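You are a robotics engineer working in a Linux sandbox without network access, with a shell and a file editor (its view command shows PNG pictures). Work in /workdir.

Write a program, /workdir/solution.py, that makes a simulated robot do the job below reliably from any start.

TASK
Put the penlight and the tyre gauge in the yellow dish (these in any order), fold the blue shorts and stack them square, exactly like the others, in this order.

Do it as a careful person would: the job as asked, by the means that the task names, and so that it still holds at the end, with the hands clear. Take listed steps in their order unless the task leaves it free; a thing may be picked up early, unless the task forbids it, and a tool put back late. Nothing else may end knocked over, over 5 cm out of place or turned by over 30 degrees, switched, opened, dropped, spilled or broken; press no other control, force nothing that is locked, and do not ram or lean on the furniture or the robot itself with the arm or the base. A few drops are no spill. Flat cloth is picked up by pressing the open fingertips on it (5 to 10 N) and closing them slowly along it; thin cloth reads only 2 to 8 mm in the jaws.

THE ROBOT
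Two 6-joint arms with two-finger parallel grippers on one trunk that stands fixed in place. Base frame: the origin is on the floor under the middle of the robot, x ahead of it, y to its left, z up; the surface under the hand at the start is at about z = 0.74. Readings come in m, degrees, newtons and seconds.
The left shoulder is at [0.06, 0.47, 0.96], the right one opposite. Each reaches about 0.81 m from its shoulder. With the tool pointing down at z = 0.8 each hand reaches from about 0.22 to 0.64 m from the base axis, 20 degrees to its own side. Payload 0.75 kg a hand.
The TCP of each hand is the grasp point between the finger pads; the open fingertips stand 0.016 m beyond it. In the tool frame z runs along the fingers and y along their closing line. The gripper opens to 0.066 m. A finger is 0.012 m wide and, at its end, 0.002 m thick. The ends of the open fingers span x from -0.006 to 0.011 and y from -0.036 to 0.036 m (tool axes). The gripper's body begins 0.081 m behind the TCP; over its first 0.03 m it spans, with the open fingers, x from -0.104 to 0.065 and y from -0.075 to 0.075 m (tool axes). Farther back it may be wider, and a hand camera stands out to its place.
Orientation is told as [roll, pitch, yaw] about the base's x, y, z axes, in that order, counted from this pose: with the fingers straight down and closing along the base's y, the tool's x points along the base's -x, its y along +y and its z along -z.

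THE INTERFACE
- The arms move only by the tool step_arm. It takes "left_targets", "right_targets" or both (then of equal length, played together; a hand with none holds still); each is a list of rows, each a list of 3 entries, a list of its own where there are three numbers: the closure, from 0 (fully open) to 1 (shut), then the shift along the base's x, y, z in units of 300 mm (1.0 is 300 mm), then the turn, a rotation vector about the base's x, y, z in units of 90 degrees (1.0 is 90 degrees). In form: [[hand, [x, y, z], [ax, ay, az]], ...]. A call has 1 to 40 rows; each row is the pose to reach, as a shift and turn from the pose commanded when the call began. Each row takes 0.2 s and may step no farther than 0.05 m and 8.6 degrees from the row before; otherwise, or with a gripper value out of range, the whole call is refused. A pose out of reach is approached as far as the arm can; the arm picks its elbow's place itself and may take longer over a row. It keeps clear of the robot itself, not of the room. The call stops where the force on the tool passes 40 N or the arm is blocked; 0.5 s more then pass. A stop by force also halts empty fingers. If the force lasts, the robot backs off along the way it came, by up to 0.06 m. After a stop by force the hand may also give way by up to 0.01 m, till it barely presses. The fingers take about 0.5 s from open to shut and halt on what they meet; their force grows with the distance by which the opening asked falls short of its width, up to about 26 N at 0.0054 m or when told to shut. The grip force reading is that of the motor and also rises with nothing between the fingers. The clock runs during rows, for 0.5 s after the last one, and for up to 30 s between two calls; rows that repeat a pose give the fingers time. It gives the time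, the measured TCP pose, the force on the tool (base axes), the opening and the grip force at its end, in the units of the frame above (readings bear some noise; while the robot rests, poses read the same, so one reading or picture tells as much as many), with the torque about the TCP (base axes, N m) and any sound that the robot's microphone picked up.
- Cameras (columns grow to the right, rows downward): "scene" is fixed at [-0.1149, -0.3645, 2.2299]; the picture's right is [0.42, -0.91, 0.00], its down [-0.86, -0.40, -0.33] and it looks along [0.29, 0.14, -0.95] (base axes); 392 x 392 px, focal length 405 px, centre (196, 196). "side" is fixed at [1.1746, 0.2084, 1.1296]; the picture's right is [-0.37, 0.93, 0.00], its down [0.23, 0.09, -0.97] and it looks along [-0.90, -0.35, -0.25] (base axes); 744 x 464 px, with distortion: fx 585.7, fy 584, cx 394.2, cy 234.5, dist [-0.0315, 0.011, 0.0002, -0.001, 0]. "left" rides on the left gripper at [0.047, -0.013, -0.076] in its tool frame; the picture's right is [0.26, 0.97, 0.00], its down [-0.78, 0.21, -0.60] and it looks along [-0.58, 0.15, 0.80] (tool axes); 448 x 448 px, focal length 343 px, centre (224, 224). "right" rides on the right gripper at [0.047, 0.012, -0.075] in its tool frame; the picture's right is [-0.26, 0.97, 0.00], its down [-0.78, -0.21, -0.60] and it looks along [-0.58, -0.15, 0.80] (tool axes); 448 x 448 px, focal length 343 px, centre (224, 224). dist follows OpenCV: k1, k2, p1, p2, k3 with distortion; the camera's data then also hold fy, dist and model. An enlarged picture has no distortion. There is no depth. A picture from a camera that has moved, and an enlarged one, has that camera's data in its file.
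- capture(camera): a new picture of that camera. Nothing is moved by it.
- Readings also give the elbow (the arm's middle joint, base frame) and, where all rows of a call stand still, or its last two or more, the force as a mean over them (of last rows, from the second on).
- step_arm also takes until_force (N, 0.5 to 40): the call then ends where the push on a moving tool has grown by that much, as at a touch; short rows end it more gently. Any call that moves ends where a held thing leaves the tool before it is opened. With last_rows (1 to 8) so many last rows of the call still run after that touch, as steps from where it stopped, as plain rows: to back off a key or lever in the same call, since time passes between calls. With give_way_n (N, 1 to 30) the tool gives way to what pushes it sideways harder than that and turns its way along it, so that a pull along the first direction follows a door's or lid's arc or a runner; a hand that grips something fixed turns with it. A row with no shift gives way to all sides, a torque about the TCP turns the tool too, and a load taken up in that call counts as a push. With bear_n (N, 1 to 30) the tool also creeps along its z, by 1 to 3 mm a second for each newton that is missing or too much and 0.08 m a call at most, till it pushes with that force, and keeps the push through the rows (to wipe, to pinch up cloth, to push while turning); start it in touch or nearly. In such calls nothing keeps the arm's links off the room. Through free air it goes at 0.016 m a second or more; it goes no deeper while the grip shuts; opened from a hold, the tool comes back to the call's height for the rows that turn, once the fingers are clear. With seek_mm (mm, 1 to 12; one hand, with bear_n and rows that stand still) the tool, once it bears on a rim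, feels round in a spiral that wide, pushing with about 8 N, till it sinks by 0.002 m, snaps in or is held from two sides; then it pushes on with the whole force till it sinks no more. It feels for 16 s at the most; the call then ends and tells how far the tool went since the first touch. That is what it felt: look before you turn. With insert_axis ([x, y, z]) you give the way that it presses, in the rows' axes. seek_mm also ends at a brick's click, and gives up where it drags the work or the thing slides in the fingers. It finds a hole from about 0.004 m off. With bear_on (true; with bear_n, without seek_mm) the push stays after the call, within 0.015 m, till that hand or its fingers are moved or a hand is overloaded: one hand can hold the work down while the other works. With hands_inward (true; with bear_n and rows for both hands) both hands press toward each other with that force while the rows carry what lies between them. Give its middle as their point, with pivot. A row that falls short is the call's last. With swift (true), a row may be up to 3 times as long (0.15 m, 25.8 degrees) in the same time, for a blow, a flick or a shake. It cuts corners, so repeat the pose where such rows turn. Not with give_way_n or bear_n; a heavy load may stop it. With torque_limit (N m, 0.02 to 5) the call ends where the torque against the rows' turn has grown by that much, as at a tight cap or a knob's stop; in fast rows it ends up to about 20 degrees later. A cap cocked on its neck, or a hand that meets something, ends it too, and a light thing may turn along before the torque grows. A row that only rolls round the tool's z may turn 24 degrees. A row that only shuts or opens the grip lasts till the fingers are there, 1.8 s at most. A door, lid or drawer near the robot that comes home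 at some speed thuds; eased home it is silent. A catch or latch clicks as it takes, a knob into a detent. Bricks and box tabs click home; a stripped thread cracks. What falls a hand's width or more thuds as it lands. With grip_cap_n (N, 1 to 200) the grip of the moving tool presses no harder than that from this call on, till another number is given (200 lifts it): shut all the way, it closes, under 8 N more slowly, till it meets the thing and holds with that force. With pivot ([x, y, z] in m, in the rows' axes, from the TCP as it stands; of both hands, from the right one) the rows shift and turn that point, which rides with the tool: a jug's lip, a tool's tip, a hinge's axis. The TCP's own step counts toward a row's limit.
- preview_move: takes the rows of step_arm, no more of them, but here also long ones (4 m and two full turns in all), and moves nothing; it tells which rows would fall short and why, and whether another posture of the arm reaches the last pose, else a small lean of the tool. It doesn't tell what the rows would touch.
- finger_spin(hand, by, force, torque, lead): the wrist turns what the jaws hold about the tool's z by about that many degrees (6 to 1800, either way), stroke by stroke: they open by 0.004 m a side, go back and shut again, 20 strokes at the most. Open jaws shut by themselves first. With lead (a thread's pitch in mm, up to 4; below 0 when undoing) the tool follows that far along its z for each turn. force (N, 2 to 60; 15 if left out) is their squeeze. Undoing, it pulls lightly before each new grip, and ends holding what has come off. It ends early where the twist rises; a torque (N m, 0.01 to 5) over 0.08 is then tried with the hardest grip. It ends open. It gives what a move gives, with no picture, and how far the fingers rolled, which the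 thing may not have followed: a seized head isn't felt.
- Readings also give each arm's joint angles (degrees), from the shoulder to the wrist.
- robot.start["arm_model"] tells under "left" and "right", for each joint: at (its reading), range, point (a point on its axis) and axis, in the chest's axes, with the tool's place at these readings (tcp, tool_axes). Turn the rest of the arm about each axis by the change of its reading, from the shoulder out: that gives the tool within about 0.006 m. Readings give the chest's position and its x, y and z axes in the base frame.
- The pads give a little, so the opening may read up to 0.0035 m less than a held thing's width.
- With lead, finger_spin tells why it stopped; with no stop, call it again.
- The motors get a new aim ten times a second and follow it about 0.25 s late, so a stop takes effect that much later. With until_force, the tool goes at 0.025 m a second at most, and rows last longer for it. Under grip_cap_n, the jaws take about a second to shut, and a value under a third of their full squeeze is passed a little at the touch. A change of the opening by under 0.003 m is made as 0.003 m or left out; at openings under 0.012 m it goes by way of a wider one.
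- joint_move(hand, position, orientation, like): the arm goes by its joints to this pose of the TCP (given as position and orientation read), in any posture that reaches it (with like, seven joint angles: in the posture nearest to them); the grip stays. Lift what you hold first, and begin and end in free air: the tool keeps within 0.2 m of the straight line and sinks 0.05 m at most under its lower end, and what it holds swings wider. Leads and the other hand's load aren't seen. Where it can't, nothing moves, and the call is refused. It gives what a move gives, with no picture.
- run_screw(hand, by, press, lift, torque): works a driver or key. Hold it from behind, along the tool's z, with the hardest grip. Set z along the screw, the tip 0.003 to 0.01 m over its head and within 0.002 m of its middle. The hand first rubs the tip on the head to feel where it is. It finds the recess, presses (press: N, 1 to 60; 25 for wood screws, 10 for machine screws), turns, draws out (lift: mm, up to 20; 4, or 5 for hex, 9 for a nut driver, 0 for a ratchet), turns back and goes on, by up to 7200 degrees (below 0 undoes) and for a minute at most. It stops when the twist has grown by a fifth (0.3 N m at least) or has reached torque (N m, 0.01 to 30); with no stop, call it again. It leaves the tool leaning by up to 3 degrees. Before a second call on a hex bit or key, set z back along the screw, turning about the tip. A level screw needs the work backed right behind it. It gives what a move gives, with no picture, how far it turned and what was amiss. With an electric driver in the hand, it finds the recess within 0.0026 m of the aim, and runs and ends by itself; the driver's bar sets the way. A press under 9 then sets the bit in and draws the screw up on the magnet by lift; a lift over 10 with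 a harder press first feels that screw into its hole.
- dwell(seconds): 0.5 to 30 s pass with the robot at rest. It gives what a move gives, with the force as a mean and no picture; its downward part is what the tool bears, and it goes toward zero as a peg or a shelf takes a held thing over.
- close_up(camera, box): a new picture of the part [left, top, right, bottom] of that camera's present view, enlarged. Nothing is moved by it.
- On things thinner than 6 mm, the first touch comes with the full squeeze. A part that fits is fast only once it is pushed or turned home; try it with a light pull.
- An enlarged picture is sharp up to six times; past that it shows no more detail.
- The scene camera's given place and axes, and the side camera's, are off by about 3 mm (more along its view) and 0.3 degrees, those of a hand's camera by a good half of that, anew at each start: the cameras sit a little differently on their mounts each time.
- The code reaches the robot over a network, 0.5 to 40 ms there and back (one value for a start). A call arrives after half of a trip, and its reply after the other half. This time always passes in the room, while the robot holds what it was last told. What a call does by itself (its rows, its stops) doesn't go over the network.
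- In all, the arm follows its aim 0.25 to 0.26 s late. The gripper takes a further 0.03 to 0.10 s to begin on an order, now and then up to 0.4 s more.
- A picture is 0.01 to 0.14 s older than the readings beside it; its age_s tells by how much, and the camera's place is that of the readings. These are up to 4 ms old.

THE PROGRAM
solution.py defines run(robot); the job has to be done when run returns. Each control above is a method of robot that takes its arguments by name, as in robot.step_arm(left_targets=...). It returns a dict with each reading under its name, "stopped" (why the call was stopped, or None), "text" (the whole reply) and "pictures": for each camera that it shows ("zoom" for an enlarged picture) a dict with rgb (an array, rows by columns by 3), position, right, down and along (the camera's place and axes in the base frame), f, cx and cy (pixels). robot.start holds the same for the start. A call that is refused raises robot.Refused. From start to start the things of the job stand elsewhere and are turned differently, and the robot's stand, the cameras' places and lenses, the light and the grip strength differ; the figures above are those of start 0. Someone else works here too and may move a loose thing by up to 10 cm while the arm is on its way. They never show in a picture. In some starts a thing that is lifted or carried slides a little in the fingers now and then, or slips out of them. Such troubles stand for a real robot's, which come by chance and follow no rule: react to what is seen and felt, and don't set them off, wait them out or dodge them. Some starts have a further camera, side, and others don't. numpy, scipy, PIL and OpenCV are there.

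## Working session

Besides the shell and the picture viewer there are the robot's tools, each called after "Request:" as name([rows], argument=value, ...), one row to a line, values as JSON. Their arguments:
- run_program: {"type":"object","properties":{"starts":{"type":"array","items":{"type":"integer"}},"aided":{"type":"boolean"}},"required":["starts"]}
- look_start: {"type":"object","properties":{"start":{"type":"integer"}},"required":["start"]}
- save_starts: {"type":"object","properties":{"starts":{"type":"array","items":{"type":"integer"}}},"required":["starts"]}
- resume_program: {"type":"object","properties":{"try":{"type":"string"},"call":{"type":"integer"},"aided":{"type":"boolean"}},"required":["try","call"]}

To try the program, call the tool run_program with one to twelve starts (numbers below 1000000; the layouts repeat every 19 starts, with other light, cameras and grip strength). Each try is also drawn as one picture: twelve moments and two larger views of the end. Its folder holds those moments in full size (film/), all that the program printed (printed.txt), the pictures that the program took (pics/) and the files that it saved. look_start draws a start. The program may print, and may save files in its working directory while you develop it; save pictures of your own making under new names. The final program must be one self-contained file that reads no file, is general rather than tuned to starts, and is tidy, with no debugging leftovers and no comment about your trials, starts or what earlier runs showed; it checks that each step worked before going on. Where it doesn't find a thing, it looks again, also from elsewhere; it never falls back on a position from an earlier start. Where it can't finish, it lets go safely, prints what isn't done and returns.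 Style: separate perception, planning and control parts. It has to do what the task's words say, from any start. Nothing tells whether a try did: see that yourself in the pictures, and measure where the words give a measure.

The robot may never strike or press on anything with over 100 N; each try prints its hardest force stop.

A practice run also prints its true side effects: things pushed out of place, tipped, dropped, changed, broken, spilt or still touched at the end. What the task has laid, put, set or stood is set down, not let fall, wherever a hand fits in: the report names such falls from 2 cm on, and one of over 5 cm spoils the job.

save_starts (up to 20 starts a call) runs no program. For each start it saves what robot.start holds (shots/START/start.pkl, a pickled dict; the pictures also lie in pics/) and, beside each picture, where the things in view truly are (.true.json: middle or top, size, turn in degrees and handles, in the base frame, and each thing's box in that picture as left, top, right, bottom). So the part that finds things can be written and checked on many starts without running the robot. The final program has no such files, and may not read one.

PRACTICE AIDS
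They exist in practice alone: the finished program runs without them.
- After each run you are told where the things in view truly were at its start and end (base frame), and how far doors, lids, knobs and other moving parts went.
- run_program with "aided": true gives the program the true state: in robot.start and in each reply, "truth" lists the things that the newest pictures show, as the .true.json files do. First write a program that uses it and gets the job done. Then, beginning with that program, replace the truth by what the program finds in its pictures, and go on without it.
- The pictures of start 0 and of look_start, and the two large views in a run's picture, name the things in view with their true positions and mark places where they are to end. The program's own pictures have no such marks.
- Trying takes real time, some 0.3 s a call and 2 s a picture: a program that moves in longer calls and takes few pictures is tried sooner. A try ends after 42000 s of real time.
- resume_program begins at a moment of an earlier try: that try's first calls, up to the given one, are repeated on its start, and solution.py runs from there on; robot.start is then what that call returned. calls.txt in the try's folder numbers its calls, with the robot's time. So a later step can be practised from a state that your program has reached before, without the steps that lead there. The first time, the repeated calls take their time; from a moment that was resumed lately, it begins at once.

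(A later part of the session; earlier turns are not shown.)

```bash
cd /workdir; sed -n '/^# Planning: the pile/,$p' src/a_plans.py; sed -n 1,80p src/a_plans.py
```

```text
# Planning: the pile's way
# ----------------------------------------------------------------------------

# The pile slides like a body of this radius of gyration when it is pressed on top, and when it is pushed by a side.
DRAG_GYRATION, PUSH_GYRATION = 0.13, 0.11


def pile_offset(frame, goal):
    """How far the pile's outline is from where it should be."""
    return np.linalg.norm(frame.world(FOLDED) - goal.world(FOLDED), axis=1).max()


def lies_near(frame, goal, gap, turn):
    return distance(frame.world(PILE_MIDDLE), goal.world(PILE_MIDDLE)) < gap and abs(frame.angle - goal.angle) < turn


def pile_aside(table, pile, dish):
    """Where the pile leaves room for the shorts while they are spread out."""
    limit = strip_place(table).origin[1] - 0.255
    if pile.world(FOLDED)[:, 1].max() < limit:
        return pile
    behind_dish = dish.frame.origin[0] + dish.width / 2 + 0.035
    return Frame(np.array([max(pile.origin[0], behind_dish), max(limit - 0.028, table.right + 0.255)]), 0.0)


def stacking_place(table, dish):
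    """Where both hands reach over the pile, clear of the dish."""
    best, outline = np.array([max(table.near - 0.015, 0.26), -0.025, 12.0]), along_outline(FOLDED, 0.015)
    changes = sorted(np.ndindex(16, 5, 3), key=lambda change: np.dot(change, (1, 0.8, 1)))
    places = [Frame(np.array([x, y]), angle) for x, y, angle in best + np.array(changes) * (0.01, 0.01, 4)]
    return next((place for place in places if not any(touches(dish, point, 0.015) for point in place.world(outline))), places[0])


def waiting_place(table, stacking, half_span):
    """Where the hands set the folded shorts down while the pile is fetched."""
    return Frame(np.array([max(table.near + 0.05, 0.265), stacking.origin[1] + 0.335 - half_span]), stacking.angle - 7)


def pile_motions(angle, holds, paths, dish, gyration):
    """While points of the pile follow paths: its last headings, how errors of heading grow, and how far it shoves the dish."""
    holds, paths = holds @ (1, 1j), paths @ (1, 1j)
    arms = holds - PILE_MIDDLE @ (1, 1j)
    angles, growth = [np.radians(angle) + np.zeros(len(holds))], 0.0
    for step in np.diff(paths).T:
        moment = step * np.conj(arms * np.exp(1j * angles[-1])) / (gyration ** 2 + np.abs(arms) ** 2)
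        angles.append(angles[-1] + moment.imag)
        growth = growth - moment.real
    angles = np.stack(angles, axis=1)
    rim = dish.frame.world(along_outline(rectangle(dish.length, dish.width), 0.05)) @ (1, 1j)
    local = (rim - paths[..., None]) * np.exp(-1j * angles[..., None]) + holds[:, None, None]
    overlap = np.minimum(local.real + 0.02, 0.175 - np.abs(local.imag + 0.15)).max(axis=-1)
    return np.degrees(angles[:, -1]), np.exp(growth), overlap


def plan_drag(frame, goal, dish):
    """The path for a fingertip on the pile that brings it closest to a goal, past the dish."""
    spots = [(x, y) for x in np.arange(0.035, 0.24, 0.025) for y in -np.arange(0.035, 0.26, 0.025) if x < 0.17 or y > -0.16]
    bends = [(0.5, 0.0)] + [(share, bulge) for share in (0.15, 0.5, 0.85) for bulge in (0.04, 0.08, 0.14)]
    holds = np.repeat(spots, len(bends), axis=0)
    shares, bulges = np.tile(bends, (len(spots), 1)).T[..., None]
    starts, ends = frame.world(holds), goal.world(holds)
    vias = starts + shares * (ends - starts) + bulges * (1, 0)
    paths = np.concatenate([np.linspace(starts, vias, 10, endpoint=False, axis=1), np.linspace(vias, ends, 11, axis=1)], axis=1)
    angles, growth, overlap = pile_motions(frame.angle, holds, paths, dish, DRAG_GYRATION)
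    shove = (overlap.max(axis=1) - overlap[:, [0, -1]].max(axis=1).clip(0, 0.02)).clip(0)
    reach = np.linalg.norm(paths - SHOULDER["right"][:2], axis=-1).max(axis=1)
    cost = np.abs(angles - goal.angle) + 2 * growth + 30 * bulges[:, 0] + 1500 * shove
    cost += 30 * (reach - 0.58).clip(0) + 3000 * (reach - FAR_REACH).clip(0)
    best = np.argmin(cost)
    return [starts[best], vias[best], ends[best]]


# The rectangle that the folded shorts have to fill, in the pile's frame.
STACK = Box(Frame(np.array([0.139, -0.154]), 0.0), 0.278, 0.314)


Push = namedtuple("Push", "hand side hold start way length")
# Places on the pile's sides, each with the heading that leads into the pile.
PUSH_SPOTS = ([(x, 0, -90) for x in np.arange(0.03, 0.24, 0.025)] + [(0, -y, 0) for y in np.arange(0.045, 0.23, 0.025)]
              + [(0.272, -y, 180) for y in (0.045, 0.095, 0.145)] + [(x, -0.29, 90) for x in (0.07, 0.1, 0.13, 0.16)])
PUSHES = np.array([(*spot, skew, length) for spot in PUSH_SPOTS for skew in (-15, 0, 15)
                   for length in (0.008, 0.018, 0.035, 0.06, 0.1, 0.15)])
PUSH_RUN_UP = 0.035
PUSH_HEIGHT = TABLE + 0.016


def wrist_reach(hand, points, headings):
    """How far from the shoulder the wrist has to be for pushes with the fingers pointing their way."""
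    offsets = (points - SHOULDER[hand][:2]) @ (1, 1j)
    leans = headings + wrapped(np.angle(offsets, deg=True) - headings).clip(-65, 65)
    return np.abs(offsets - 0.135 * np.exp(1j * np.radians(leans)))


def turned(points, angles):
    products = points @ (1, 1j) * np.exp(1j * np.radians(angles))
    return np.stack([products.real, products.imag], axis=-1)


def pile_misses(origins, angles, goal):
    """How badly poses of the pile miss a goal; what lies beyond it is hard to draw back."""
    offsets = origins + turned(PILE_MIDDLE, angles) - goal.world(PILE_MIDDLE)
    gaps = np.linalg.norm(offsets, axis=-1)
    return gaps + 3 * (gaps - 0.015).clip(0, 0.04) + offsets[..., 0].clip(0) + 0.002 * np.abs(angles - goal.angle)


def first_push(frame, goal, dish, barred, depth=8, breadth=80):
    """Searches for a series of pushes that takes the pile to a goal past the dish, and gives the first one's number or -1."""
    origins, angles, costs, firsts = frame.origin[None], np.array([frame.angle]), np.zeros(1), None
    ranking = [(pile_misses(*frame, goal) - 0.003, -1)]
    for _ in range(depth):
        states, moves = (grid.ravel() for grid in np.indices((len(angles), len(PUSHES))))
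        holds, (sides, skews, lengths) = PUSHES[moves, :2], PUSHES[moves, 2:].T
        headings = angles[states] + sides + skews
        starts, ways = origins[states] + turned(holds, angles[states]), direction(headings).T
        run_ups, ends = starts - PUSH_RUN_UP * ways, starts + lengths[:, None] * ways
        reach = np.min([np.maximum(wrist_reach(hand, run_ups, headings), wrist_reach(hand, ends, headings)) for hand in HANDS], axis=0)
        angles, _, overlap = pile_motions(angles[states], holds, np.linspace(starts, ends, 5, axis=1), dish, PUSH_GYRATION)
        origins, firsts = ends - turned(holds, angles), moves if firsts is None else firsts[states]
        misses = pile_misses(origins, angles, goal)
        costs = costs[states] + 0.003 + 0.03 * misses + 0.00005 * np.abs(skews) + 0.3 * (reach - 0.57).clip(0)
        costs += 3 * (overlap[:, 1:].max(axis=1) + 0.12 * lengths - overlap[:, 0].clip(0.016)).clip(0)
        blocked = (np.abs(dish.frame.local(run_ups)) < np.array([dish.length, dish.width]) / 2 + 0.025).all(axis=1)
        blocked |= (reach > 0.585) | (run_ups[:, 0] - 0.03 * ways[:, 0] < PLATFORM_EDGE + 0.06)
        blocked |= origins[:, 0] < min(frame.origin[0], 0.26) - 0.02
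        costs += 10 * (blocked | np.isin(firsts, barred))
        order = np.argsort(costs + misses)
        ranking.append(((costs + misses)[order[0]], firsts[order[0]]))
        cells = np.rint(np.column_stack([origins[order] / 0.035, angles[order] / 10])) @ (1, 1e3, 1e6)
        kept = order[np.sort(np.unique(cells, return_index=True)[1])[:breadth]]
        origins, angles, costs, firsts = origins[kept], angles[kept], costs[kept], firsts[kept]
    return min(ranking)[1]


def plan_push(frame, goal, dish):
    """The next push towards a goal that a hand can make, or None if there is none or no need of one."""
    if lies_near(frame, goal, 0.02, 11):
        return None
    barred = []
    for _ in range(25):
        barred.append(first_push(frame, goal, dish, barred))
        if barred[-1] < 0:
            break
        x, y, side, skew, length = PUSHES[barred[-1]]
        start, way = frame.world((x, y)), direction(frame.angle + side + skew)
        path = [at(start + step * way, PUSH_HEIGHT) for step in (-PUSH_RUN_UP, length)]
        costs = {hand: path_options(hand, path, way)[1].min(initial=np.inf) for hand in HANDS}
        hand = min(costs, key=costs.get)
        if np.isfinite(costs[hand]):
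            return Push(hand, side, np.array([x, y]), start, way, length)
    return None


# ----------------------------------------------------------------------------
# Planning: places for the rigid things
# ----------------------------------------------------------------------------

def touches(box, point, margin):
    return bool((np.abs(box.frame.local(point)) < np.array([box.length, box.width]) / 2 + margin).all())


def beside_wall(tray, point, margin=0.03):
    """Whether a pinch at this point might catch the tray."""
    return touches(tray, point, margin) and not touches(tray, point, -margin)


def lies_in(thing, dish):
    ends = thing.frame.world([(-thing.length / 2, 0), (thing.length / 2, 0)])
    return all(touches(dish, end, -0.005) for end in ends)


def picking_hand(thing):
    return "right" if distance(thing.frame.origin, SHOULDER["right"]) < 0.595 else "left"


def relay_place(table, tray, neighbour):
    """A free place near the table's edge that both hands reach."""
    places = [np.array([max(table.near + x, 0.32), y]) for x in (0.09, 0.12) for y in np.arange(-0.1, 0.06, 0.02)]

    def cost(place):
        crowding = 0.3 * (touches(tray, place, 0.06) + touches(neighbour, place, 0.06))
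        return max(distance(place, SHOULDER["left"]), distance(place, SHOULDER["right"]) + 0.02) + crowding

    return Frame(min(places, key=cost), 90.0)


def raking(point):
    """The path that rakes a thing away from the robot's platform; where the fingers do not fit behind it, they drag it."""
    return [at((x, point[1]), TABLE + 0.006) for x in (max(point[0] - 0.03, PLATFORM_EDGE + 0.011), 0.275)]


def way_past(tray, start, end):
    """Points on the straight way between two others, drawn towards the robot where the tray stands in it."""
    points = [(start + share * (end - start))[:2] for share in SHARES]
    for point in points:
        while touches(tray, point, 0.05) and point[0] > 0.25:
            point[0] -= 0.01
    return points


def tray_aside(table, tray):
    """The nearest place for the tray that leaves room for the shorts and keeps them in the left hand's reach."""
    rim = Frame(np.zeros(2), tray.frame.angle).world(along_outline(rectangle(tray.length, tray.width), 0.02))
    steps = np.stack(np.meshgrid(np.arange(0, 0.36, 0.01), np.arange(0, 0.36, 0.01)), -1).reshape(-1, 2)
    places = tray.frame.origin + steps
    x, y = np.moveaxis(places[:, None] + rim, -1, 0)
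    in_the_way = sum(depth.max(axis=1).clip(0) for depth in (0.29 - y, np.minimum(0.43 - y, table.front + 0.34 - x)))
    off_table = y.max(axis=1) - table.left
    too_far = np.linalg.norm(places - SHOULDER["left"][:2], axis=1) - 0.725
    cost = np.linalg.norm(steps, axis=1) + np.clip([5 * in_the_way, 20 * off_table, 20 * too_far], 0, None).sum(axis=0)
    return Frame(places[np.argmin(cost)], tray.frame.angle)


def tray_hold(tray, goal):
    """The place on a wall, and the heading across it, by which the tray slides to a goal with the least turning."""
    holds = [((-tray.length / 2, y), 0.0) for y in np.arange(-0.07, 0.071, 0.02)]
    holds += [((x, tray.width / 2), 90.0) for x in np.arange(-0.1, 0.101, 0.02)]
    across = left_of(unit(tray.frame.local(goal.origin)))

    def cost(hold):
        reach = max(distance(frame.world(hold[0]), SHOULDER["left"]) for frame in (tray.frame, goal))
        return abs(across @ hold[0]) + 0.2 * max(reach - 0.58, 0) + 5 * max(reach - 0.66, 0)

    return min(holds, key=cost)


def place_in_dish(dish, neighbour):
    """Where a thing goes in the dish's frame: beside its neighbour, if that lies there."""
    side = np.sign(dish.frame.local(neighbour.frame.origin)[1]) if lies_in(neighbour, dish) else 1.0
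    return np.array([0.0, -0.017 * side])
```

View /workdir/view/a.png

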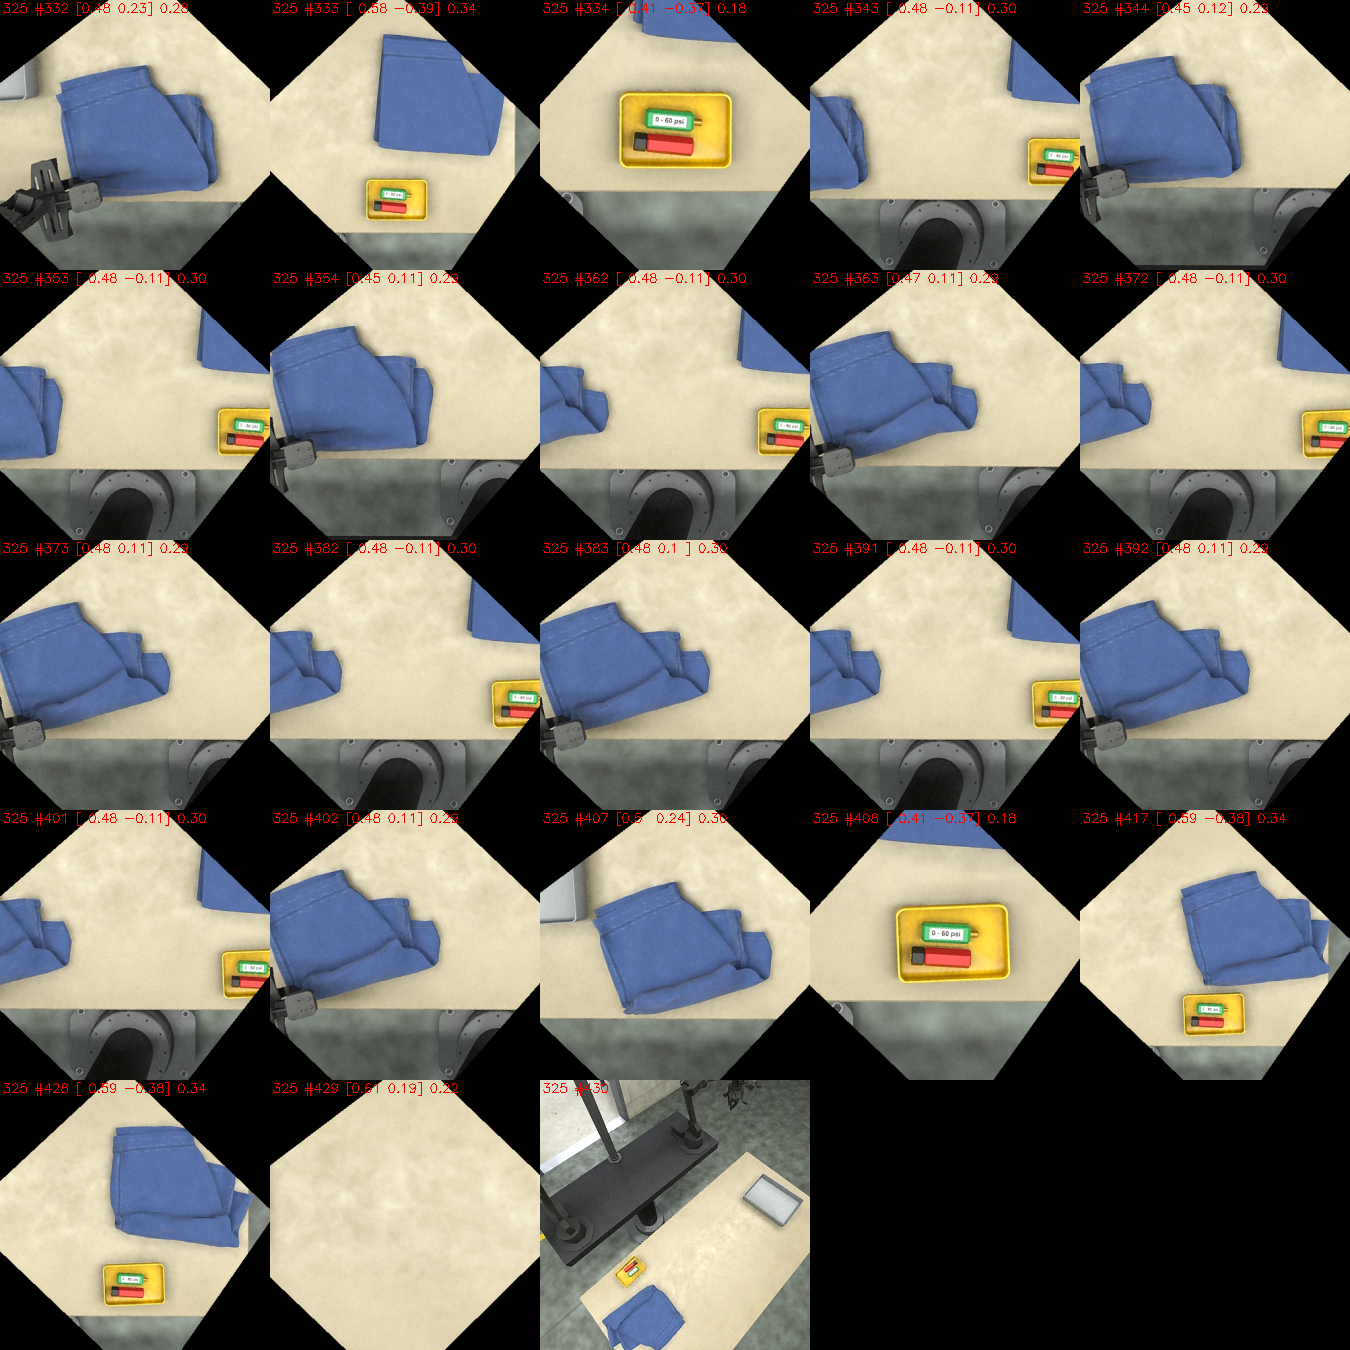

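```bash
cd /workdir; cat src/b_perception.py
```

```text
# ----------------------------------------------------------------------------
# Perception
# ----------------------------------------------------------------------------

Table = namedtuple("Table", "near left right front")
Look = namedtuple("Look", "colour height length width")

LOOKS = {
    "penlight": Look("red", 0.018, 0.066, 0.024),
    "tyre gauge": Look("green", 0.016, 0.069, 0.024),
    "dish": Look("yellow", 0.025, 0.150, 0.104),
}
TRAY_HEIGHT = 0.045
PLATFORM_TINT = unit((1.03, 1.0, 0.97))

COLOURS = {
    "blue": lambda red, green, blue: blue - red > 0.16 * (blue + 10),
    "red": lambda red, green, blue: red > 1.65 * np.maximum(green, blue) + 5,
    "green": lambda red, green, blue: green > 1.17 * np.maximum(red, blue) + 3,
    "yellow": lambda red, green, blue: (blue < 0.66 * np.minimum(red, green)) & (green > 0.6 * red) & (red > 80),
}
# Corners of a wedge that encloses a finger, from its inner face in the tool frame.
FINGER = np.array([(x, y, z) for z, xs, ys in ((0.017, (-0.007, 0.012), (-0.001, 0.004)),
                                               (-0.055, (-0.028, 0.028), (-0.001, 0.028))) for x in xs for y in ys])
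HELD_THING = np.array([(x, y, z) for x in (-0.05, 0.05) for y in (-0.015, 0.015) for z in (-0.006, 0.016)])


def project(picture, points):
    """Pixels (column, row) of points in the base frame, and their depths."""
    offset = np.asarray(points, float) - picture["position"]
    depth = offset @ picture["along"]
    scale = picture["f"] / np.maximum(depth, 1e-3)
    return np.stack([picture["cx"] + scale * (offset @ picture["right"]),
                     picture["cy"] + scale * (offset @ picture["down"])], -1), depth


def gripper_silhouette(picture, position, axes, opening, holding):
    """The pixels of a hand camera's picture that its own fingers cover, and the thing that they hold."""
    covered = np.zeros(picture["rgb"].shape[:2], np.uint8)
    for corners in [(FINGER + (0, opening / 2, 0)) * (1, side, 1) for side in (1, -1)] + [HELD_THING] * holding:
        pixels, _ = project(picture, position + corners @ axes.T)
        cv2.fillConvexPoly(covered, cv2.convexHull(pixels.astype(np.int32)), 1)
    return covered


class TopView:
    """A picture laid out on a level plane; columns run along x and rows along y."""

    def __init__(self, picture, centre, half, z=TABLE, cell=0.002, covered=None):
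        self.picture, self.cell, self.z = picture, cell, z
        self.eye = np.asarray(picture["position"])
        self.centre = np.asarray(centre, float)[:2]
        self.origin = self.centre - half
        steps = np.arange(int(2 * half / cell) + 1) * cell
        xs, ys = np.meshgrid(self.origin[0] + steps, self.origin[1] + steps)
        self.points = np.stack([xs, ys], -1)
        pixels, depth = project(picture, np.stack([xs, ys, np.full_like(xs, z)], -1))
        pixels = (pixels - 0.5).astype(np.float32)
        rows, columns = picture["rgb"].shape[:2]
        self.framed = (depth > 0.02) & (pixels >= 0).all(-1) & (pixels <= (columns - 1, rows - 1)).all(-1)
        self.seen = self.framed if covered is None else self.framed & (cv2.remap(covered, pixels, None, cv2.INTER_NEAREST) == 0)
        self.rgb = cv2.remap(picture["rgb"].astype(np.float32), pixels, None, cv2.INTER_LINEAR,
                             borderMode=cv2.BORDER_REPLICATE)
        self.channels = np.moveaxis(cv2.GaussianBlur(self.rgb, (0, 0), 0.8), -1, 0)

    def world(self, pixels):
        return self.origin + np.asarray(pixels, float) * self.cell

    def pixels(self, points):
        return (np.asarray(points, float)[..., :2] - self.origin) / self.cell

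    def sample(self, image, points):
        columns, rows = np.moveaxis(np.clip(np.rint(self.pixels(points)).astype(int), 0, len(image) - 1), -1, 0)
        return image[rows, columns]

    def coloured(self, colour):
        return COLOURS[colour](*self.channels) & self.seen

    def warmth(self):
        red, _, blue = self.channels
        return (red - blue) / (red + blue + 10)

    def within(self, point, radius):
        return np.linalg.norm(self.points - np.asarray(point)[:2], axis=-1) < radius

    def grown(self, mask, margin):
        """The mask, widened by a margin or narrowed by a negative one."""
        if margin < 0:
            return ndimage.distance_transform_edt(mask) * self.cell > -margin
        return ndimage.distance_transform_edt(~mask) * self.cell <= margin if mask.any() else mask

    def area(self, mask):
        return mask.sum() * self.cell ** 2

    def beneath(self, depth):
        """Where the points at this depth under the plane appear."""
        return self.points + (self.eye[:2] - self.points) * depth / (self.eye[2] - self.z + depth)

    def behind(self, z):
        """What the view's points hide, or show, on the plane at another height."""
        return self.points + (self.points - self.eye[:2]) * (self.z - z) / (self.eye[2] - self.z)

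    def top_face(self, mask, height):
        """The silhouette of an upright thing without the sides that the camera sees."""
        return mask & self.sample(mask | ~self.seen, self.beneath(height))

    def box(self, mask):
        """The smallest rectangle round a patch, headed along its length."""
        centre, sides, angle = cv2.minAreaRect(np.argwhere(mask)[:, ::-1].astype(np.float32))
        frame = Frame(self.world(centre), wrapped(angle + (90 if sides[1] > sides[0] else 0), 180))
        return Box(frame, (max(sides) + 1) * self.cell, (min(sides) + 1) * self.cell)


def largest_patch(mask):
    labels, count = ndimage.label(mask)
    return labels == 1 + np.argmax(np.bincount(labels.ravel())[1:]) if count else mask


def likeness(patch, other):
    return (patch & other).sum() / max((patch | other).sum(), 1)


def fit_outline(view, mask, corners, guesses, hidden=None):
    """The frame in which an outline best matches a patch, and the mean distance between their edges."""
    clear = view.grown(view.seen if hidden is None else view.seen & ~hidden, -3 * view.cell)
    edge = (mask ^ ndimage.binary_erosion(mask)) & clear
    if not edge.any():
        return guesses[0], np.inf
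    gaps = ndimage.distance_transform_edt(~edge) * view.cell * np.where(mask, -1, 1) - view.cell / 2
    outline = along_outline(corners)
    middle = outline.mean(axis=0)

    def misfit(pose, shown):
        points = Frame(pose[:2], pose[2] * 500).world(outline[shown] - middle)
        return ndimage.map_coordinates(gaps, view.pixels(points).T[::-1], order=1, mode="nearest")

    def refined(frame):
        for _ in range(3):
            shown = view.sample(clear, frame.world(outline))
            if shown.sum() < 10:
                return frame, np.inf
            guess = np.array([*frame.world(middle), frame.angle / 500])
            fit = optimize.least_squares(lambda pose: np.append(misfit(pose, shown), 0.3 * (pose - guess)), guess,
                                         loss="soft_l1", f_scale=0.003, x_scale=0.01, max_nfev=25)
            frame = Frame(Frame(fit.x[:2], fit.x[2] * 500).world(-middle), wrapped(fit.x[2] * 500))
        return frame, float(np.abs(fit.fun).mean())

    return min(map(refined, guesses), key=lambda result: result[1])


def usual_tint(view, mask):
    """The usual colour of a patch apart from its brightness, or white if too little of it shows."""
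    colours = view.rgb[mask & view.seen & (view.rgb.max(axis=-1) < 245)]
    return unit(np.median(colours, axis=0) if len(colours) > 200 else np.ones(3))


def bare_table(view):
    """What shows of the table's top, and the warmth of its colour."""
    warmth, brightness = view.warmth(), view.channels[0]
    ahead = view.seen & view.within((0.55, 0.0), 0.35) & (warmth > 0.04)
    usual = np.median(warmth[ahead])
    bare = view.seen & (np.abs(warmth - usual) < 0.5 * usual) & (brightness > 0.6 * np.median(brightness[ahead]))
    return largest_patch(view.grown(bare, -0.015)), usual


def table_patch(view):
    """The table's top, with all that stands on it, and the warmth of its colour."""
    bare, warmth = bare_table(view)
    hull = cv2.convexHull(np.argwhere(view.grown(bare, 0.015))[:, ::-1].astype(np.int32))
    return cv2.fillConvexPoly(np.zeros(bare.shape, np.uint8), hull, 1) > 0, warmth


def whole_view(picture):
    return TopView(picture, (0.6, 0.0), 1.1, TABLE + 0.01, 0.004)


def balanced(picture, gains):
    return {**picture, "rgb": picture["rgb"] * gains}


def colour_gains(scene, hand_pictures):
    """Gains that undo each camera's colour cast, judged by the robot's grey platform and then by the table."""
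    view = whole_view(scene)
    gains = {"scene": PLATFORM_TINT / usual_tint(view, (np.abs(view.points - (0.02, 0)) < (0.12, 0.35)).all(axis=-1))}
    view = whole_view(balanced(scene, gains["scene"]))
    bare = bare_table(view)[0]
    for hand, picture in hand_pictures.items():
        seen = whole_view(picture)
        lit = bare & (seen.rgb[..., 0] > 100) & (seen.rgb.max(axis=-1) < 245) & seen.seen
        gains[hand] = usual_tint(view, lit) / usual_tint(seen, lit)
    return gains


def find_thing(view, name, allowed=True):
    """The rectangle round a thing that is known by its colour, or None unless it shows as a whole."""
    look = LOOKS[name]
    mask = view.coloured(look.colour) & allowed
    mask = mask & largest_patch(view.grown(mask, 0.006))
    mask = view.top_face(ndimage.binary_fill_holes(mask), look.height if name == "dish" else 0.0)
    if mask.sum() < 3:
        return None
    box = view.box(mask)
    whole = 0.8 * look.length < box.length < 1.4 * look.length and look.width - 0.012 < box.width < look.width + 0.025
    return box if whole else None


def refind_dish(view, dish):
    """The dish's frame from the hand that holds a thing over it, or None if it has gone."""
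    hidden = view.coloured("red") | ndimage.binary_fill_holes(view.coloured("green"))
    shown = view.seen & ~view.grown(hidden, 0.002)
    yellow = COLOURS["yellow"](*view.channels) & view.framed
    evidence = np.where(yellow, 1.0, -1.0 * shown).astype(np.float32)
    pull = 0.002 * np.linalg.norm(view.points - dish.frame.origin, axis=-1) / view.cell ** 2
    scores = []
    for turn in np.arange(-15, 16, 3.0):
        local = Frame(view.centre, dish.frame.angle + turn).local(view.points)
        inside = (np.abs(local) < (dish.length / 2, dish.width / 2)).all(axis=-1).astype(np.float32)
        score = cv2.filter2D(evidence, -1, inside, borderType=cv2.BORDER_CONSTANT) - pull
        scores.append((score.max(), Frame(view.points.reshape(-1, 2)[np.argmax(score)], dish.frame.angle + turn)))
    score, frame = max(scores, key=lambda entry: entry[0])
    return frame if view.area(yellow) > 0.0006 and score > 0.5 * yellow.sum() - pull.max() / 2 else None


def find_tray(view, table_warmth, on_table, expected=None):
    """The rectangle of the tray's rim, or None."""
    grey = view.seen & on_table & (view.warmth() < 0.6 * table_warmth)
    core = largest_patch(view.grown(ndimage.binary_fill_holes(view.grown(grey, 0.004)), -0.03))
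    if not core.any():
        return None
    rim = view.top_face(view.grown(core, 0.026) | ~on_table, TRAY_HEIGHT) & view.grown(core, 0.03)
    box = view.box(rim)
    if expected:
        hidden = view.grown(~on_table, 0.01) | view.grown(view.coloured("blue"), 0.004)
        guesses = [expected.frame, Frame(box.frame.origin, expected.frame.angle)]
        box = expected._replace(frame=fit_outline(view, rim, rectangle(expected.length, expected.width), guesses, hidden)[0])
    return box if 0.15 < box.width < box.length < 0.4 else None


class Cameras:
    def __init__(self, robot, arms):
        self.robot, self.arms = robot, arms
        self.scene = robot.capture(camera="scene")["pictures"]["scene"]
        self.gains = colour_gains(self.scene, {hand: robot.start["pictures"][hand] for hand in HANDS})

    def picture(self, camera):
        return balanced(self.robot.capture(camera=camera)["pictures"][camera], self.gains[camera])

    def overview(self):
        return whole_view(self.picture("scene"))

    def top_view(self, centre, half, z=TABLE, cell=0.002):
        """The surroundings of a point, from an enlarged scene picture."""
        middle, depth = project(self.scene, at(centre, z))
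        size = np.array(self.scene["rgb"].shape[1::-1])
        reach = min(half * self.scene["f"] / depth, size.min() // 2)
        middle = np.clip(middle, reach, size - reach)
        box = [int(value) for value in (*(middle - reach), *(middle + reach))]
        picture = self.robot.close_up(camera="scene", box=box)["pictures"]["zoom"]
        return TopView(balanced(picture, self.gains["scene"]), centre, half, z, cell)

    def hand_view(self, hand, centre, half, z=TABLE, cell=0.001, holding=False):
        picture, arms = self.picture(hand), self.arms
        covered = gripper_silhouette(picture, arms.position(hand), arms.axes(hand), arms.opening(hand), holding)
        return TopView(picture, centre, half, z, cell, covered)

    def held_patch(self, hand, name):
        """Where a thing shows in the picture of the hand that holds it."""
        picture = cv2.GaussianBlur(self.picture(hand)["rgb"].astype(np.float32), (0, 0), 2)
        return largest_patch(COLOURS[LOOKS[name].colour](*np.moveaxis(picture, -1, 0)))
```

```bash
cd /workdir; cat src/b_qcloth.py; sed -n '/^# Planning: the cloth/,/^# Planning: the pile/p' src/a_plans.py; sed -n 14,45p src/a_geometry.py
```

```text
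Tip = namedtuple("Tip", "point inward sharpness")


def inward_at(view, cloth, point, radius):
    return unit(view.points[cloth & view.within(point, radius)].mean(axis=0) - point)


def cloth_tips(view, cloth, bare, radius=0.022):
    """Corners of the cloth's silhouette that stand out over bare ground."""
    size = int(radius / view.cell)
    disk = cv2.getStructuringElement(cv2.MORPH_ELLIPSE, (2 * size + 1,) * 2).astype(np.float32)
    cloth = view.grown(view.grown(cloth, -0.003), 0.003)
    share = cv2.filter2D((bare & ~cloth).astype(np.float32), -1, disk / disk.sum())
    share *= cloth & ~ndimage.binary_erosion(cloth)
    peaks = (share > 0.53) & (share < 0.8) & (share == ndimage.maximum_filter(share, 2 * size))
    return [Tip(point, inward_at(view, cloth, point, radius), sharpness)
            for point, sharpness in zip(view.points[peaks], share[peaks])]


def tip_near(view, point, radius=0.03):
    """The cloth's corner close to where it is expected, or None."""
    cloth = view.coloured("blue")
    tips = cloth_tips(view, cloth, view.seen, 0.016)
    tips = [tip for tip in tips if distance(tip.point, point) < radius]
    return max(tips, key=lambda tip: tip.sharpness - 4 * distance(tip.point, point), default=None)


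def outermost_tip(tips, expected):
    """Of the corners close to a frame's origin, a sharp one that lies farthest back, or None."""
    def cost(tip):
        return expected.local(tip.point)[0] + 3 * max(distance(tip.point, expected.origin) - 0.045, 0) - 0.15 * tip.sharpness

    return min((tip for tip in tips if distance(tip.point, expected.origin) < 0.12), key=cost, default=None)


def farthest_tip(view, cloth, way):
    """The end of the cloth's silhouette in a direction, at a corner if there is one close by; None if there is no cloth."""
    cloth = view.grown(largest_patch(view.grown(cloth, -0.003)), 0.003)
    end = max(view.points[cloth], key=lambda point: point @ way, default=None)
    if end is None:
        return None
    tips = [tip for tip in cloth_tips(view, cloth, view.seen, 0.028) if distance(tip.point, end) < 0.045]
    return max(tips, key=lambda tip: tip.sharpness, default=Tip(end, inward_at(view, cloth, end, 0.025), 0.5))


def trails_broadly(view, cloth):
    """Whether the cloth's near end is as broad as only the waist can be."""
    ahead, aside = np.moveaxis(TRAIL.local(view.points), -1, 0)
    cloth = view.grown(cloth & (np.abs(aside) < 0.24), -0.004)
    end = ahead[cloth].min()
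    return end < 0.445 and view.area(cloth & (np.abs(ahead - end - 0.06) < 0.02)) > 0.24 * 0.04


def trailing_corner(view, cloth, front):
    """The corner that trails farthest behind the hands, or None."""
    def lead(tip):
        ahead, aside = TRAIL.local(tip.point)
        return ahead - 0.35 * abs(aside)

    tips = [tip for tip in cloth_tips(view, cloth, view.seen) if tip.point[0] > front and -0.27 < tip.point[1] < 0.39]
    return min((tip for tip in tips if lead(tip) < 0.43), key=lead, default=None)


def waistband_ends(view, cloth):
    """Two sharp corners on the far side, one for each hand, with a straight edge of a waistband's length between; or None."""
    tips = [tip for tip in cloth_tips(view, cloth, view.seen) if tip.sharpness > 0.575 and tip.point[0] > 0.47]
    pairs = [{"left": left, "right": right} for left, right in itertools.permutations(tips, 2)
             if 0.3 < distance(left.point, right.point) < 0.41 and left.point[1] - right.point[1] > 0.25]
    for pair in sorted(pairs, key=lambda pair: -sum(tip.point[0] + 0.3 * tip.sharpness for tip in pair.values())):
        ends = {hand: tip.point for hand, tip in pair.items()}
        inside, outside = (view.sample(cloth, frame_between(ends).world(np.linspace((ahead, -0.13), (ahead, 0.13))))
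                           for ahead in (-0.03, 0.04))
        if inside.all() and not outside.any():
            return ends
    return None


def run_end(view, mask, start, way, longest):
    """How far a patch goes on from a point in it."""
    steps = np.arange(0, longest, view.cell)
    inside = view.sample(mask, start + steps[:, None] * way)
    return longest if inside.all() else steps[np.argmin(inside)]


def inner_hem_corners(view, cloth, guess):
    """The corners of the right and left leg beside the gap between them, or None."""
    brightness = view.channels[2]
    size = int(0.014 / view.cell) | 1
    cloth = cloth & (brightness > 0.68 * ndimage.grey_closing(brightness, (size, size)))
    cloth = view.grown(view.grown(cloth, -0.003), 0.003)
    local = guess.local(view.points)
    across = cv2.morphologyEx(cloth.astype(np.uint8), cv2.MORPH_CLOSE, np.ones((int(0.13 / view.cell) | 1, 1), np.uint8),
                              borderType=cv2.BORDER_CONSTANT, borderValue=0) > 0
    gap = across & ~cloth & view.seen & (np.abs(local) < (0.14, 0.1)).all(axis=-1)
    labels, count = ndimage.label(ndimage.binary_dilation(gap))
    patches = [gap & (labels == label) for label in range(1, count + 1)]
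    gap = max(patches, key=lambda patch: np.ptp(local[patch][:, 0]), default=None)
    if gap is None or np.ptp(local[gap][:, 0]) < 0.015:
        return None
    points = local[gap]
    end = points[:, 0].max()
    mouth = points[np.abs(points[:, 0] - max(end - 0.018, points[:, 0].min())) < 0.004]
    corners = []
    for side, edge in ((1, mouth[:, 1].max()), (-1, mouth[:, 1].min())):
        start = guess.world((mouth[0, 0], edge + side * 0.013))
        corners.append(guess.world((mouth[0, 0] + run_end(view, cloth, start, direction(guess.angle), 0.06), edge)))
    return np.array(corners)


def refind_hem_corners(view, expected, play):
    """The inner corners of the right and left leg that best explain a hand's view, close to where they are expected."""
    bare = view.seen & (view.warmth() > 0.04) & (view.channels[0] > 45)
    evidence = (view.coloured("blue") - 1.5 * bare) * view.cell ** 2
    pulls = [0.002 * np.linalg.norm(view.points - corner, axis=-1) for corner in expected]
    corners = expected
    for margin in (play, 0.03):
        window = ((view.points > corners.min(axis=0) - margin) & (view.points < corners.max(axis=0) + (0.03, margin))).all(axis=-1)
        to_right = np.cumsum(np.cumsum((evidence * window)[:, ::-1], axis=1)[:, ::-1], axis=0)
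        right, left = to_right - pulls[0], to_right[-1] - to_right - pulls[1]
        both = right.max(axis=1)[:, None] + left.max(axis=1) - np.tri(len(left), k=-1)
        rows = np.unravel_index(np.argmax(both), both.shape)
        corners = np.array([view.points[row, np.argmax(score[row])] for row, score in zip(rows, (right, left))])
    middle = corners.mean(axis=0)
    notch = view.points[largest_patch(bare & view.within(middle, 0.035))]
    if np.ptp(corners[:, 1]) < 0.004 and len(notch):
        # Legs that touch meet where the bare table reaches farthest in between them.
        corners[:, 1] = notch[np.argmax(notch[:, 0] - 0.15 * np.abs(notch[:, 1] - middle[1])), 1]
    return corners


def edge_point(view, mask, frame, start, angle, longest=0.3):
    """Where a patch ends on the way from a point of a frame along one of its headings."""
    start, way = frame.world(start), direction(frame.angle + angle)
    return start + way * run_end(view, mask, start, way, longest)


def fit_garment(view, mask, outline, angles, hidden=None):
    """Fits an outline to a patch of cloth, trying it at several headings."""
    centre = view.points[mask].mean(axis=0)
    middle = along_outline(outline).mean(axis=0)
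    return fit_outline(view, mask, outline, [Frame(Frame(centre, angle).world(-middle), angle) for angle in angles], hidden)


def measure_strip(view, cloth):
    """The frame of the halved shorts, from the waist end of their fold, and how well they match their outline."""
    frame, misfit = fit_garment(view, cloth, HALVED, (-90,))
    first, last = (edge_point(view, cloth, frame, (along, 0.12), -90) for along in (0.04, 0.23))
    frame = Frame(first, heading(last - first))
    waist = frame.local(edge_point(view, cloth, frame, (0.06, 0.09), 180))[0]
    return Frame(frame.world((waist, 0)), frame.angle), misfit


def strip_edge(view, cloth, strip, along, side):
    """How far from the strip's fold its outer edge (side 1) or its inner edge (side -1) lies."""
    return strip.local(edge_point(view, cloth, strip, (along, 0.13), 90 * side))[1]


def measure_pack(view, cloth, hidden, angle):
    """The tightest rectangle round the twice folded shorts, and how well they match their outline."""
    points, boxes = view.points[view.grown(view.grown(cloth, -0.004), 0.004)], []
    for frame in (Frame(np.zeros(2), angle + turn) for turn in np.arange(-7, 7.1, 0.5)):
        local = frame.local(points)
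        low, high = local.min(axis=0), local.max(axis=0)
        boxes.append(Box(Frame(frame.world((low + high) / 2), frame.angle), *(high - low)))
    return min(boxes, key=lambda box: box.length + box.width), fit_garment(view, cloth, FOLDED, (angle,), hidden)[1]


def waistband_shortfall(view, cloth, pack):
    """How far the waistband, which runs from the pack's left edge, falls short of its far edge."""
    ahead, aside = pack.frame.local(view.points[cloth]).T
    return pack.length / 2 - min(ahead[np.abs(pack.width / 2 - aside - inset) < 0.005].max(initial=0) for inset in (0.04, 0.155))


def measure_overhang(view, frame, box):
    """How far the pile and all that lies on it stand out of a box in its frame: behind and to the right, ahead and to the left."""
    cloth = view.grown(largest_patch(view.grown(view.coloured("blue"), -0.004)), 0.004)
    local = box.frame.local(frame.local(view.points[view.top_face(cloth, PILE_TOP - TABLE - 0.01)]))
    return np.array([-local.min(axis=0), local.max(axis=0)]) - (box.length / 2, box.width / 2)
# Planning: the cloth's way
# ----------------------------------------------------------------------------

FAR_REACH = 0.71
# How far to the left the shorts' centre line lies while they are spread out.
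FOLDING_LINE = 0.085
# The line along which the shorts are trailed by their legs.
TRAIL = Frame(np.array([0.0, 0.02]), 0.0)
TRAIL_HALF_SPAN = 0.25


def leftmost_reach(x, reach=FAR_REACH):
    """How far to the left the right hand gets at this distance ahead."""
    return SHOULDER["right"][1] + np.sqrt(max(reach ** 2 - (x - SHOULDER["right"][0]) ** 2, 0))


def room_ahead(frame, half_span, reach):
    """How far ahead of a frame both hands get, side by side."""
    rooms = []
    for hand in HANDS:
        behind, aside = frame.local(SHOULDER[hand]) - (0, SIDE[hand] * half_span)
        rooms.append(behind + np.sqrt(max(reach ** 2 - aside ** 2, 0)))
    return min(rooms)


def reaching(hand, position, lean, twist=0.0):
    """A place for one hand, whose fingers lean the way the arm points."""
    return {hand: (position, bearing(hand, position) + twist, (lean, bearing(hand, position)))}


def two_handed(frame, half_span, stations, yaws, ground=TABLE):
    """Places for both hands, side by side, at stations (ahead, height) of a frame."""
    return [{hand: (at(frame.world((ahead, SIDE[hand] * half_span)), ground + height), yaws[hand] + frame.angle)
             for hand in HANDS} for ahead, height in stations]


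def touching_down(start):
    """Stations that brush the lower edge of the hanging shorts over the table, away from the robot, from this distance ahead."""
    start = max(start, 0.245)
    return [(start, LENGTH + 0.07), (start + 0.01, LENGTH - 0.01), (start + 0.12, LENGTH - 0.055)]


TRAIL_END = room_ahead(TRAIL, TRAIL_HALF_SPAN, FAR_REACH)


def drawing_out(table):
    """Stations that draw the shorts away from the robot, so that whatever hangs lowest trails."""
    return touching_down(table.front - 0.025) + [(0.59, 0.3), (TRAIL_END, 0.04)]


def trail_past(tray):
    """The line along which the trailing waistband keeps clear of the tray."""
    wall = tray.frame.world(rectangle(tray.length, tray.width))[:, 1].min()
    return Frame(np.array([0.0, np.clip(wall - 0.26, -0.025, TRAIL.origin[1])]), 0.0)


def drawing_in(table):
    """Stations that drag the waistband towards the robot till both hands reach it, and fold the legs back from the edge."""
    turn = max(0.365, table.near + 0.085)
    return [(0.7, 0.54), (0.675, 0.49), (0.55, 0.425), (turn + 0.005, 0.33), (turn, 0.19), (turn + 0.065, 0.055)]


def outward_lay(edge, waist):
    """Stations that lay the shorts out between two distances ahead; what does not fit in between is laid in a pleat."""
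    return touching_down(edge) + [(max(edge + 0.255, 0.55), 0.3), (waist - 0.22, 0.21), (waist - 0.035, 0.055), (waist, 0.035)]


def strip_place(table):
    """The middle of the halved shorts' fold; on a far table it lies to the right, for the right hand to reach across them."""
    ahead = np.clip(table.near + 0.047, 0.29, 0.372)
    return Frame(np.array([ahead, -min(0.5 * (ahead - 0.29), 0.038)]), 0.0)


def leg_drag(corners):
    """Where a fingertip takes the left leg's end, and the shift that brings it beside the right one's."""
    shift = np.clip(corners[0] + (-0.003, 0.013) - corners[1], (-0.02, -0.08), (0.02, 0.0))
    return at(corners[1] + (0.025, 0.025), TABLE + 0.004), shift


def hem_pinch(corners, leg, axes):
    """Where the hand goes so that a finger is well inside the hem of the left leg (1), the right one (-1) or each (0)."""
    closing = axes[:, 1] * np.sign(axes[1, 1])
    hems = corners[:, 0] + np.array([1, -1]) * closing[0] * FULL_OPENING / 2
    aside = leg * (np.ptp(corners[:, 1]) - 0.042) / 2
    return at((max(hems.mean() + 0.018, hems.max() + 0.014), corners[:, 1].mean() + aside), TABLE + 0.004)


# The length and width of a pack, while a hand still holds its fold, that comes out like the pile's pieces.
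PACK_SIZE = np.array([0.27, 0.311])


def cross_fold(widths, trim):
    """How far from the waist the fold runs, and its slant, for a pack of the pile's size plus a trim in length and width."""
    slant = np.clip(min((PACK_SIZE[1] - width) / (2 * (along - 0.27)) for along, width in widths.items()), 0, 0.1)
    slant = max(slant + trim[1] / 0.34, 0.0)
    return 0.261 + trim[0] - 0.06 * slant, slant


def first_trim(table):
    """At a far table the hands lean, and the pack comes out shorter."""
    return np.array([np.interp(table.near, (0.24, 0.28), (0.0, 0.008)), 0.0])


def next_trim(trim, pack):
    """The trim that makes up for most of what a pack lacked in length and width."""
    return (trim + 0.6 * (PACK_SIZE - (pack.length, pack.width))).clip(-0.02, 0.02)


def inward_lay(drop, start):
    """Stations that brush the long and then the short edge of hanging cloth over the ground, towards the robot."""
    touch = min(start - 0.115, 0.27)
    return [(start, drop + 0.07), (start - 0.015, drop + 0.015), (start - 0.09, drop - 0.03),
            (touch, 0.2), (touch - 0.085, 0.17), (0.04, 0.06), (0.0, 0.03)]


# An inward lay so short that little slides over the pile's far edge.
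PILE_LAY = [(0.34, 0.33), (0.33, 0.265), (0.25, 0.245), (0.225, 0.195), (0.16, 0.168), (0.04, 0.06), (0.0, 0.03)]


def laying_goals(pile, pack, holds):
    """Where the hands let a pack go so that it settles square on the pile."""
    places = {hand: STACK.frame.world(pack.frame.local(hold)) for hand, hold in holds.items()}
    # The left edge draws in towards the left hand, and on a far pile the legs' ends swing out to the right.
    leftwards = np.clip(0.003 - 0.4 * places["left"][1], 0.003, 0.018) + np.interp(pile.origin[0], (0.275, 0.305), (0.0, 0.009))
    return {hand: pile.world(place + (0.004, leftwards)) for hand, place in places.items()}


# ----------------------------------------------------------------------------
# Planning: the pile's way
# ----------------------------------------------------------------------------

TABLE = 0.74
HANDS = ("left", "right")
SIDE = {"left": 1.0, "right": -1.0}
OTHER = {"left": "right", "right": "left"}
SHOULDER = {"left": np.array([0.06, 0.47, 0.96]), "right": np.array([0.06, -0.47, 0.96])}
UPPER_ARM, FOREARM, WRIST = 0.306, 0.300, 0.200
FINGERTIP = 0.016
FULL_OPENING = 0.066
DOWN = np.diag([-1.0, 1.0, -1.0])
UP = np.array([0.0, 0.0, 1.0])

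# Folded shorts, from the corner where both folds meet; the waistband lies ahead and the legs' ends to the right.
FOLDED = np.array([(0, 0), (0.272, 0), (0.272, -0.19), (0.198, -0.21), (0.198, -0.30), (0.04, -0.285), (0, -0.267)])
PILE_MIDDLE = np.array([0.14, -0.142])
PILE_TOP = TABLE + 0.032
LENGTH = 0.455
# Shorts halved lengthwise, from the waist end of the fold.
HALVED = np.array([(0, 0), (0.465, 0), (0.47, 0.275), (0.36, 0.28), (0.16, 0.245), (0.05, 0.19), (0, 0.185)])


class Setback(Exception):
    """A step could not be done as planned."""


def unit(vector):
    vector = np.asarray(vector, float)
    return vector / max(np.linalg.norm(vector), 1e-9)


def heading(vector):
```

```bash
cd /workdir; awk '$2>495 && $2<528' runs/042_start325/calls.txt | tr '\n' ';'; echo; for s in 315 318 320 321 323 324 326; do echo $s; grep -n close_up runs/042_start$s/calls.txt | wc -l; done; ls runs/042_start318/pics | grep png | tr '\n' ' '; cat dev/t_fin.py; cat dev/t_l1.py; ls runs/042_start318/film
```

```text
322 495.3 s step_arm;323 496.6 s step_arm;324 497.3 s step_arm;325 501.8 s step_arm;326 502.9 s step_arm;327 504.0 s step_arm;328 507.8 s step_arm;329 507.8 s close_up;330 507.9 s close_up;331 514.1 s step_arm;332 515.4 s step_arm;333 516.1 s step_arm;334 520.8 s step_arm;335 521.7 s step_arm;336 522.8 s step_arm;337 526.5 s step_arm;338 526.5 s close_up;339 526.6 s close_up;
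315
65
318
54
320
62
321
55
323
57
324
61
326
61
000_left.png 000_right.png 000_scene.png 000_side.png 003_scene.png 004_scene.png 005_scene.png 006_zoom.png 007_scene.png 008_zoom.png 009_zoom.png 010_zoom.png 011_zoom.png 013_left.png 033_zoom.png 034_zoom.png 035_zoom.png 038_right.png 049_right.png 052_right.png 055_right.png 064_zoom.png 065_zoom.png 066_zoom.png 067_zoom.png 068_zoom.png 069_zoom.png 071_left.png 093_zoom.png 094_zoom.png 095_zoom.png 098_right.png 107_right.png 109_right.png 113_right.png 122_zoom.png 123_zoom.png 124_zoom.png 125_zoom.png 126_zoom.png 139_zoom.png 140_zoom.png 141_zoom.png 142_zoom.png 144_scene.png 146_left.png 148_zoom.png 149_zoom.png 152_left.png 154_left.png 164_zoom.png 166_right.png 178_zoom.png 183_left.png 193_zoom.png 200_zoom.png 203_left.png 204_right.png 222_zoom.png 226_zoom.png 235_zoom.png 248_right.png 269_zoom.png 293_zoom.png 294_zoom.png 295_zoom.png 304_zoom.png 312_zoom.png 337_zoom.png 338_zoom.png 339_zoom.png 351_zoom.png 362_zoom.png 373_zoom.png 374_zoom.png 375_scene.png 376_zoom.png 377_zoom.png 378_zoom.png 379_zoom.png 380_zoom.png 381_zoom.png # t_fin.py RUNS size ncol : the stack when it was last checked and after the pushes, with the pile's outline and the limits
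exec(open('/workdir/dev/stages.py').read().split("if __name__")[0])
ims=[]; S=int(sys.argv[2])
def fr(l):
    m=re.search(r'F\(\[(.*?)\] (\S+)\)',l); return Frame(np.array([float(x) for x in m[1].split()]),float(m[2]))
for d in runs(sys.argv[1]):
    P=pics_of(d); L=open(d+'/log.txt').read()
    if 'STAGE square' not in L: continue
    Z=[q for q in P if 'measure_overhang' in q['next']]
    a=[q for q in P if q['cam']=='zoom' and q['n']<Z[-1]['n'] and '= pile' in q['next']][-1]; F=fr(a['next'])
    oh=np.rint(1000*np.array(eval(Z[-1]['next'].split('measure_overhang')[1]))).astype(int).ravel()
    v=TopView(pic(Z[-1]['file']),F.world(PILE_MIDDLE),0.21,PILE_TOP+0.008,0.001)
    ims.append(show(v,lines=[F.world(STACK.frame.world(rectangle(STACK.length,STACK.width)))],txt=f"{d.split('start')[1]} #{Z[-1]['n']} {oh}",size=S))
    e=[q for q in P if '= pile' in q['next']][-1]; F=fr(e['next']); H=fr([q for q in P if '= pile' in q['next']][0]['next'])
    v=TopView(pic(e['file']),F.world(PILE_MIDDLE),0.21,PILE_TOP+0.008,0.001)
    ims.append(show(v,txt=f"end off {1000*distance(F.world(PILE_MIDDLE),H.world(PILE_MIDDLE)):.0f}mm {F.angle-H.angle:.0f}deg",size=S))
save(grid(ims,int(sys.argv[3])),'a')
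# t_l1.py RUNS size ncol from to: every first lay, turned square
exec(open('/workdir/dev/stages.py').read().split("if __name__")[0])
import pickle
ims=[]; S=int(sys.argv[2]); D=[]
def fr(l):
    m=re.search(r'F\(\[(.*?)\] (\S+)\)',l); return Frame(np.array([float(x) for x in m[1].split()]),float(m[2]))
for d in runs(sys.argv[1]):
    P=pics_of(d); k=0
    for q in P:
        if 'measure_pack' in q['next']: size=re.search(r'([\d.]+x[\d.]+)',q['next'])[1]; k=0
        if '= pile' in q['next']: F=fr(q['next']); pf=q['file']
        if 'measure_overhang' in q['next']:
            oh=np.rint(1000*np.array(eval(q['next'].split('measure_overhang')[1]))).astype(int).ravel()
            m=re.search(r'cloth (\[\[.*\]\]) neck (\[[^\]]*\])',q['line'])
            D.append(dict(name=f"{d[-3:]}#{q['n']}",k=k,file=q['file'],pile=pf,F=(F.origin,F.angle),size=size,oh=oh,T=m and np.array(eval(m[1])+[eval(m[2])]),scene=P[0]['file']))
            if k==0:
                v=TopView(pic(q['file']),F.world(STACK.frame.origin),0.2,PILE_TOP+0.008,0.001)
                im=show(v,lines=[F.world(STACK.frame.world(rectangle(STACK.length,STACK.width)))],size=S)
                im=cv2.warpAffine(im,cv2.getRotationMatrix2D((S/2,S/2),-F.angle,1),(S,S)); cv2.putText(im,f"{d[-3:]}#{q['n']} {size} {oh}",(2,12),0,0.42,(255,0,0),1); ims.append(im)
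            k+=1
pickle.dump(D,open('/tmp/lays.pkl','wb')); print(len(ims))
save(grid(ims[int(sys.argv[4]):int(sys.argv[5])],int(sys.argv[3])),'a')
00_0s.png
01_5s.png
02_35s.png
03_58s.png
04_94s.png
05_123s.png
06_165s.png
07_211s.png
08_294s.png
09_365s.png
10_484s.png
11_502s.png
```

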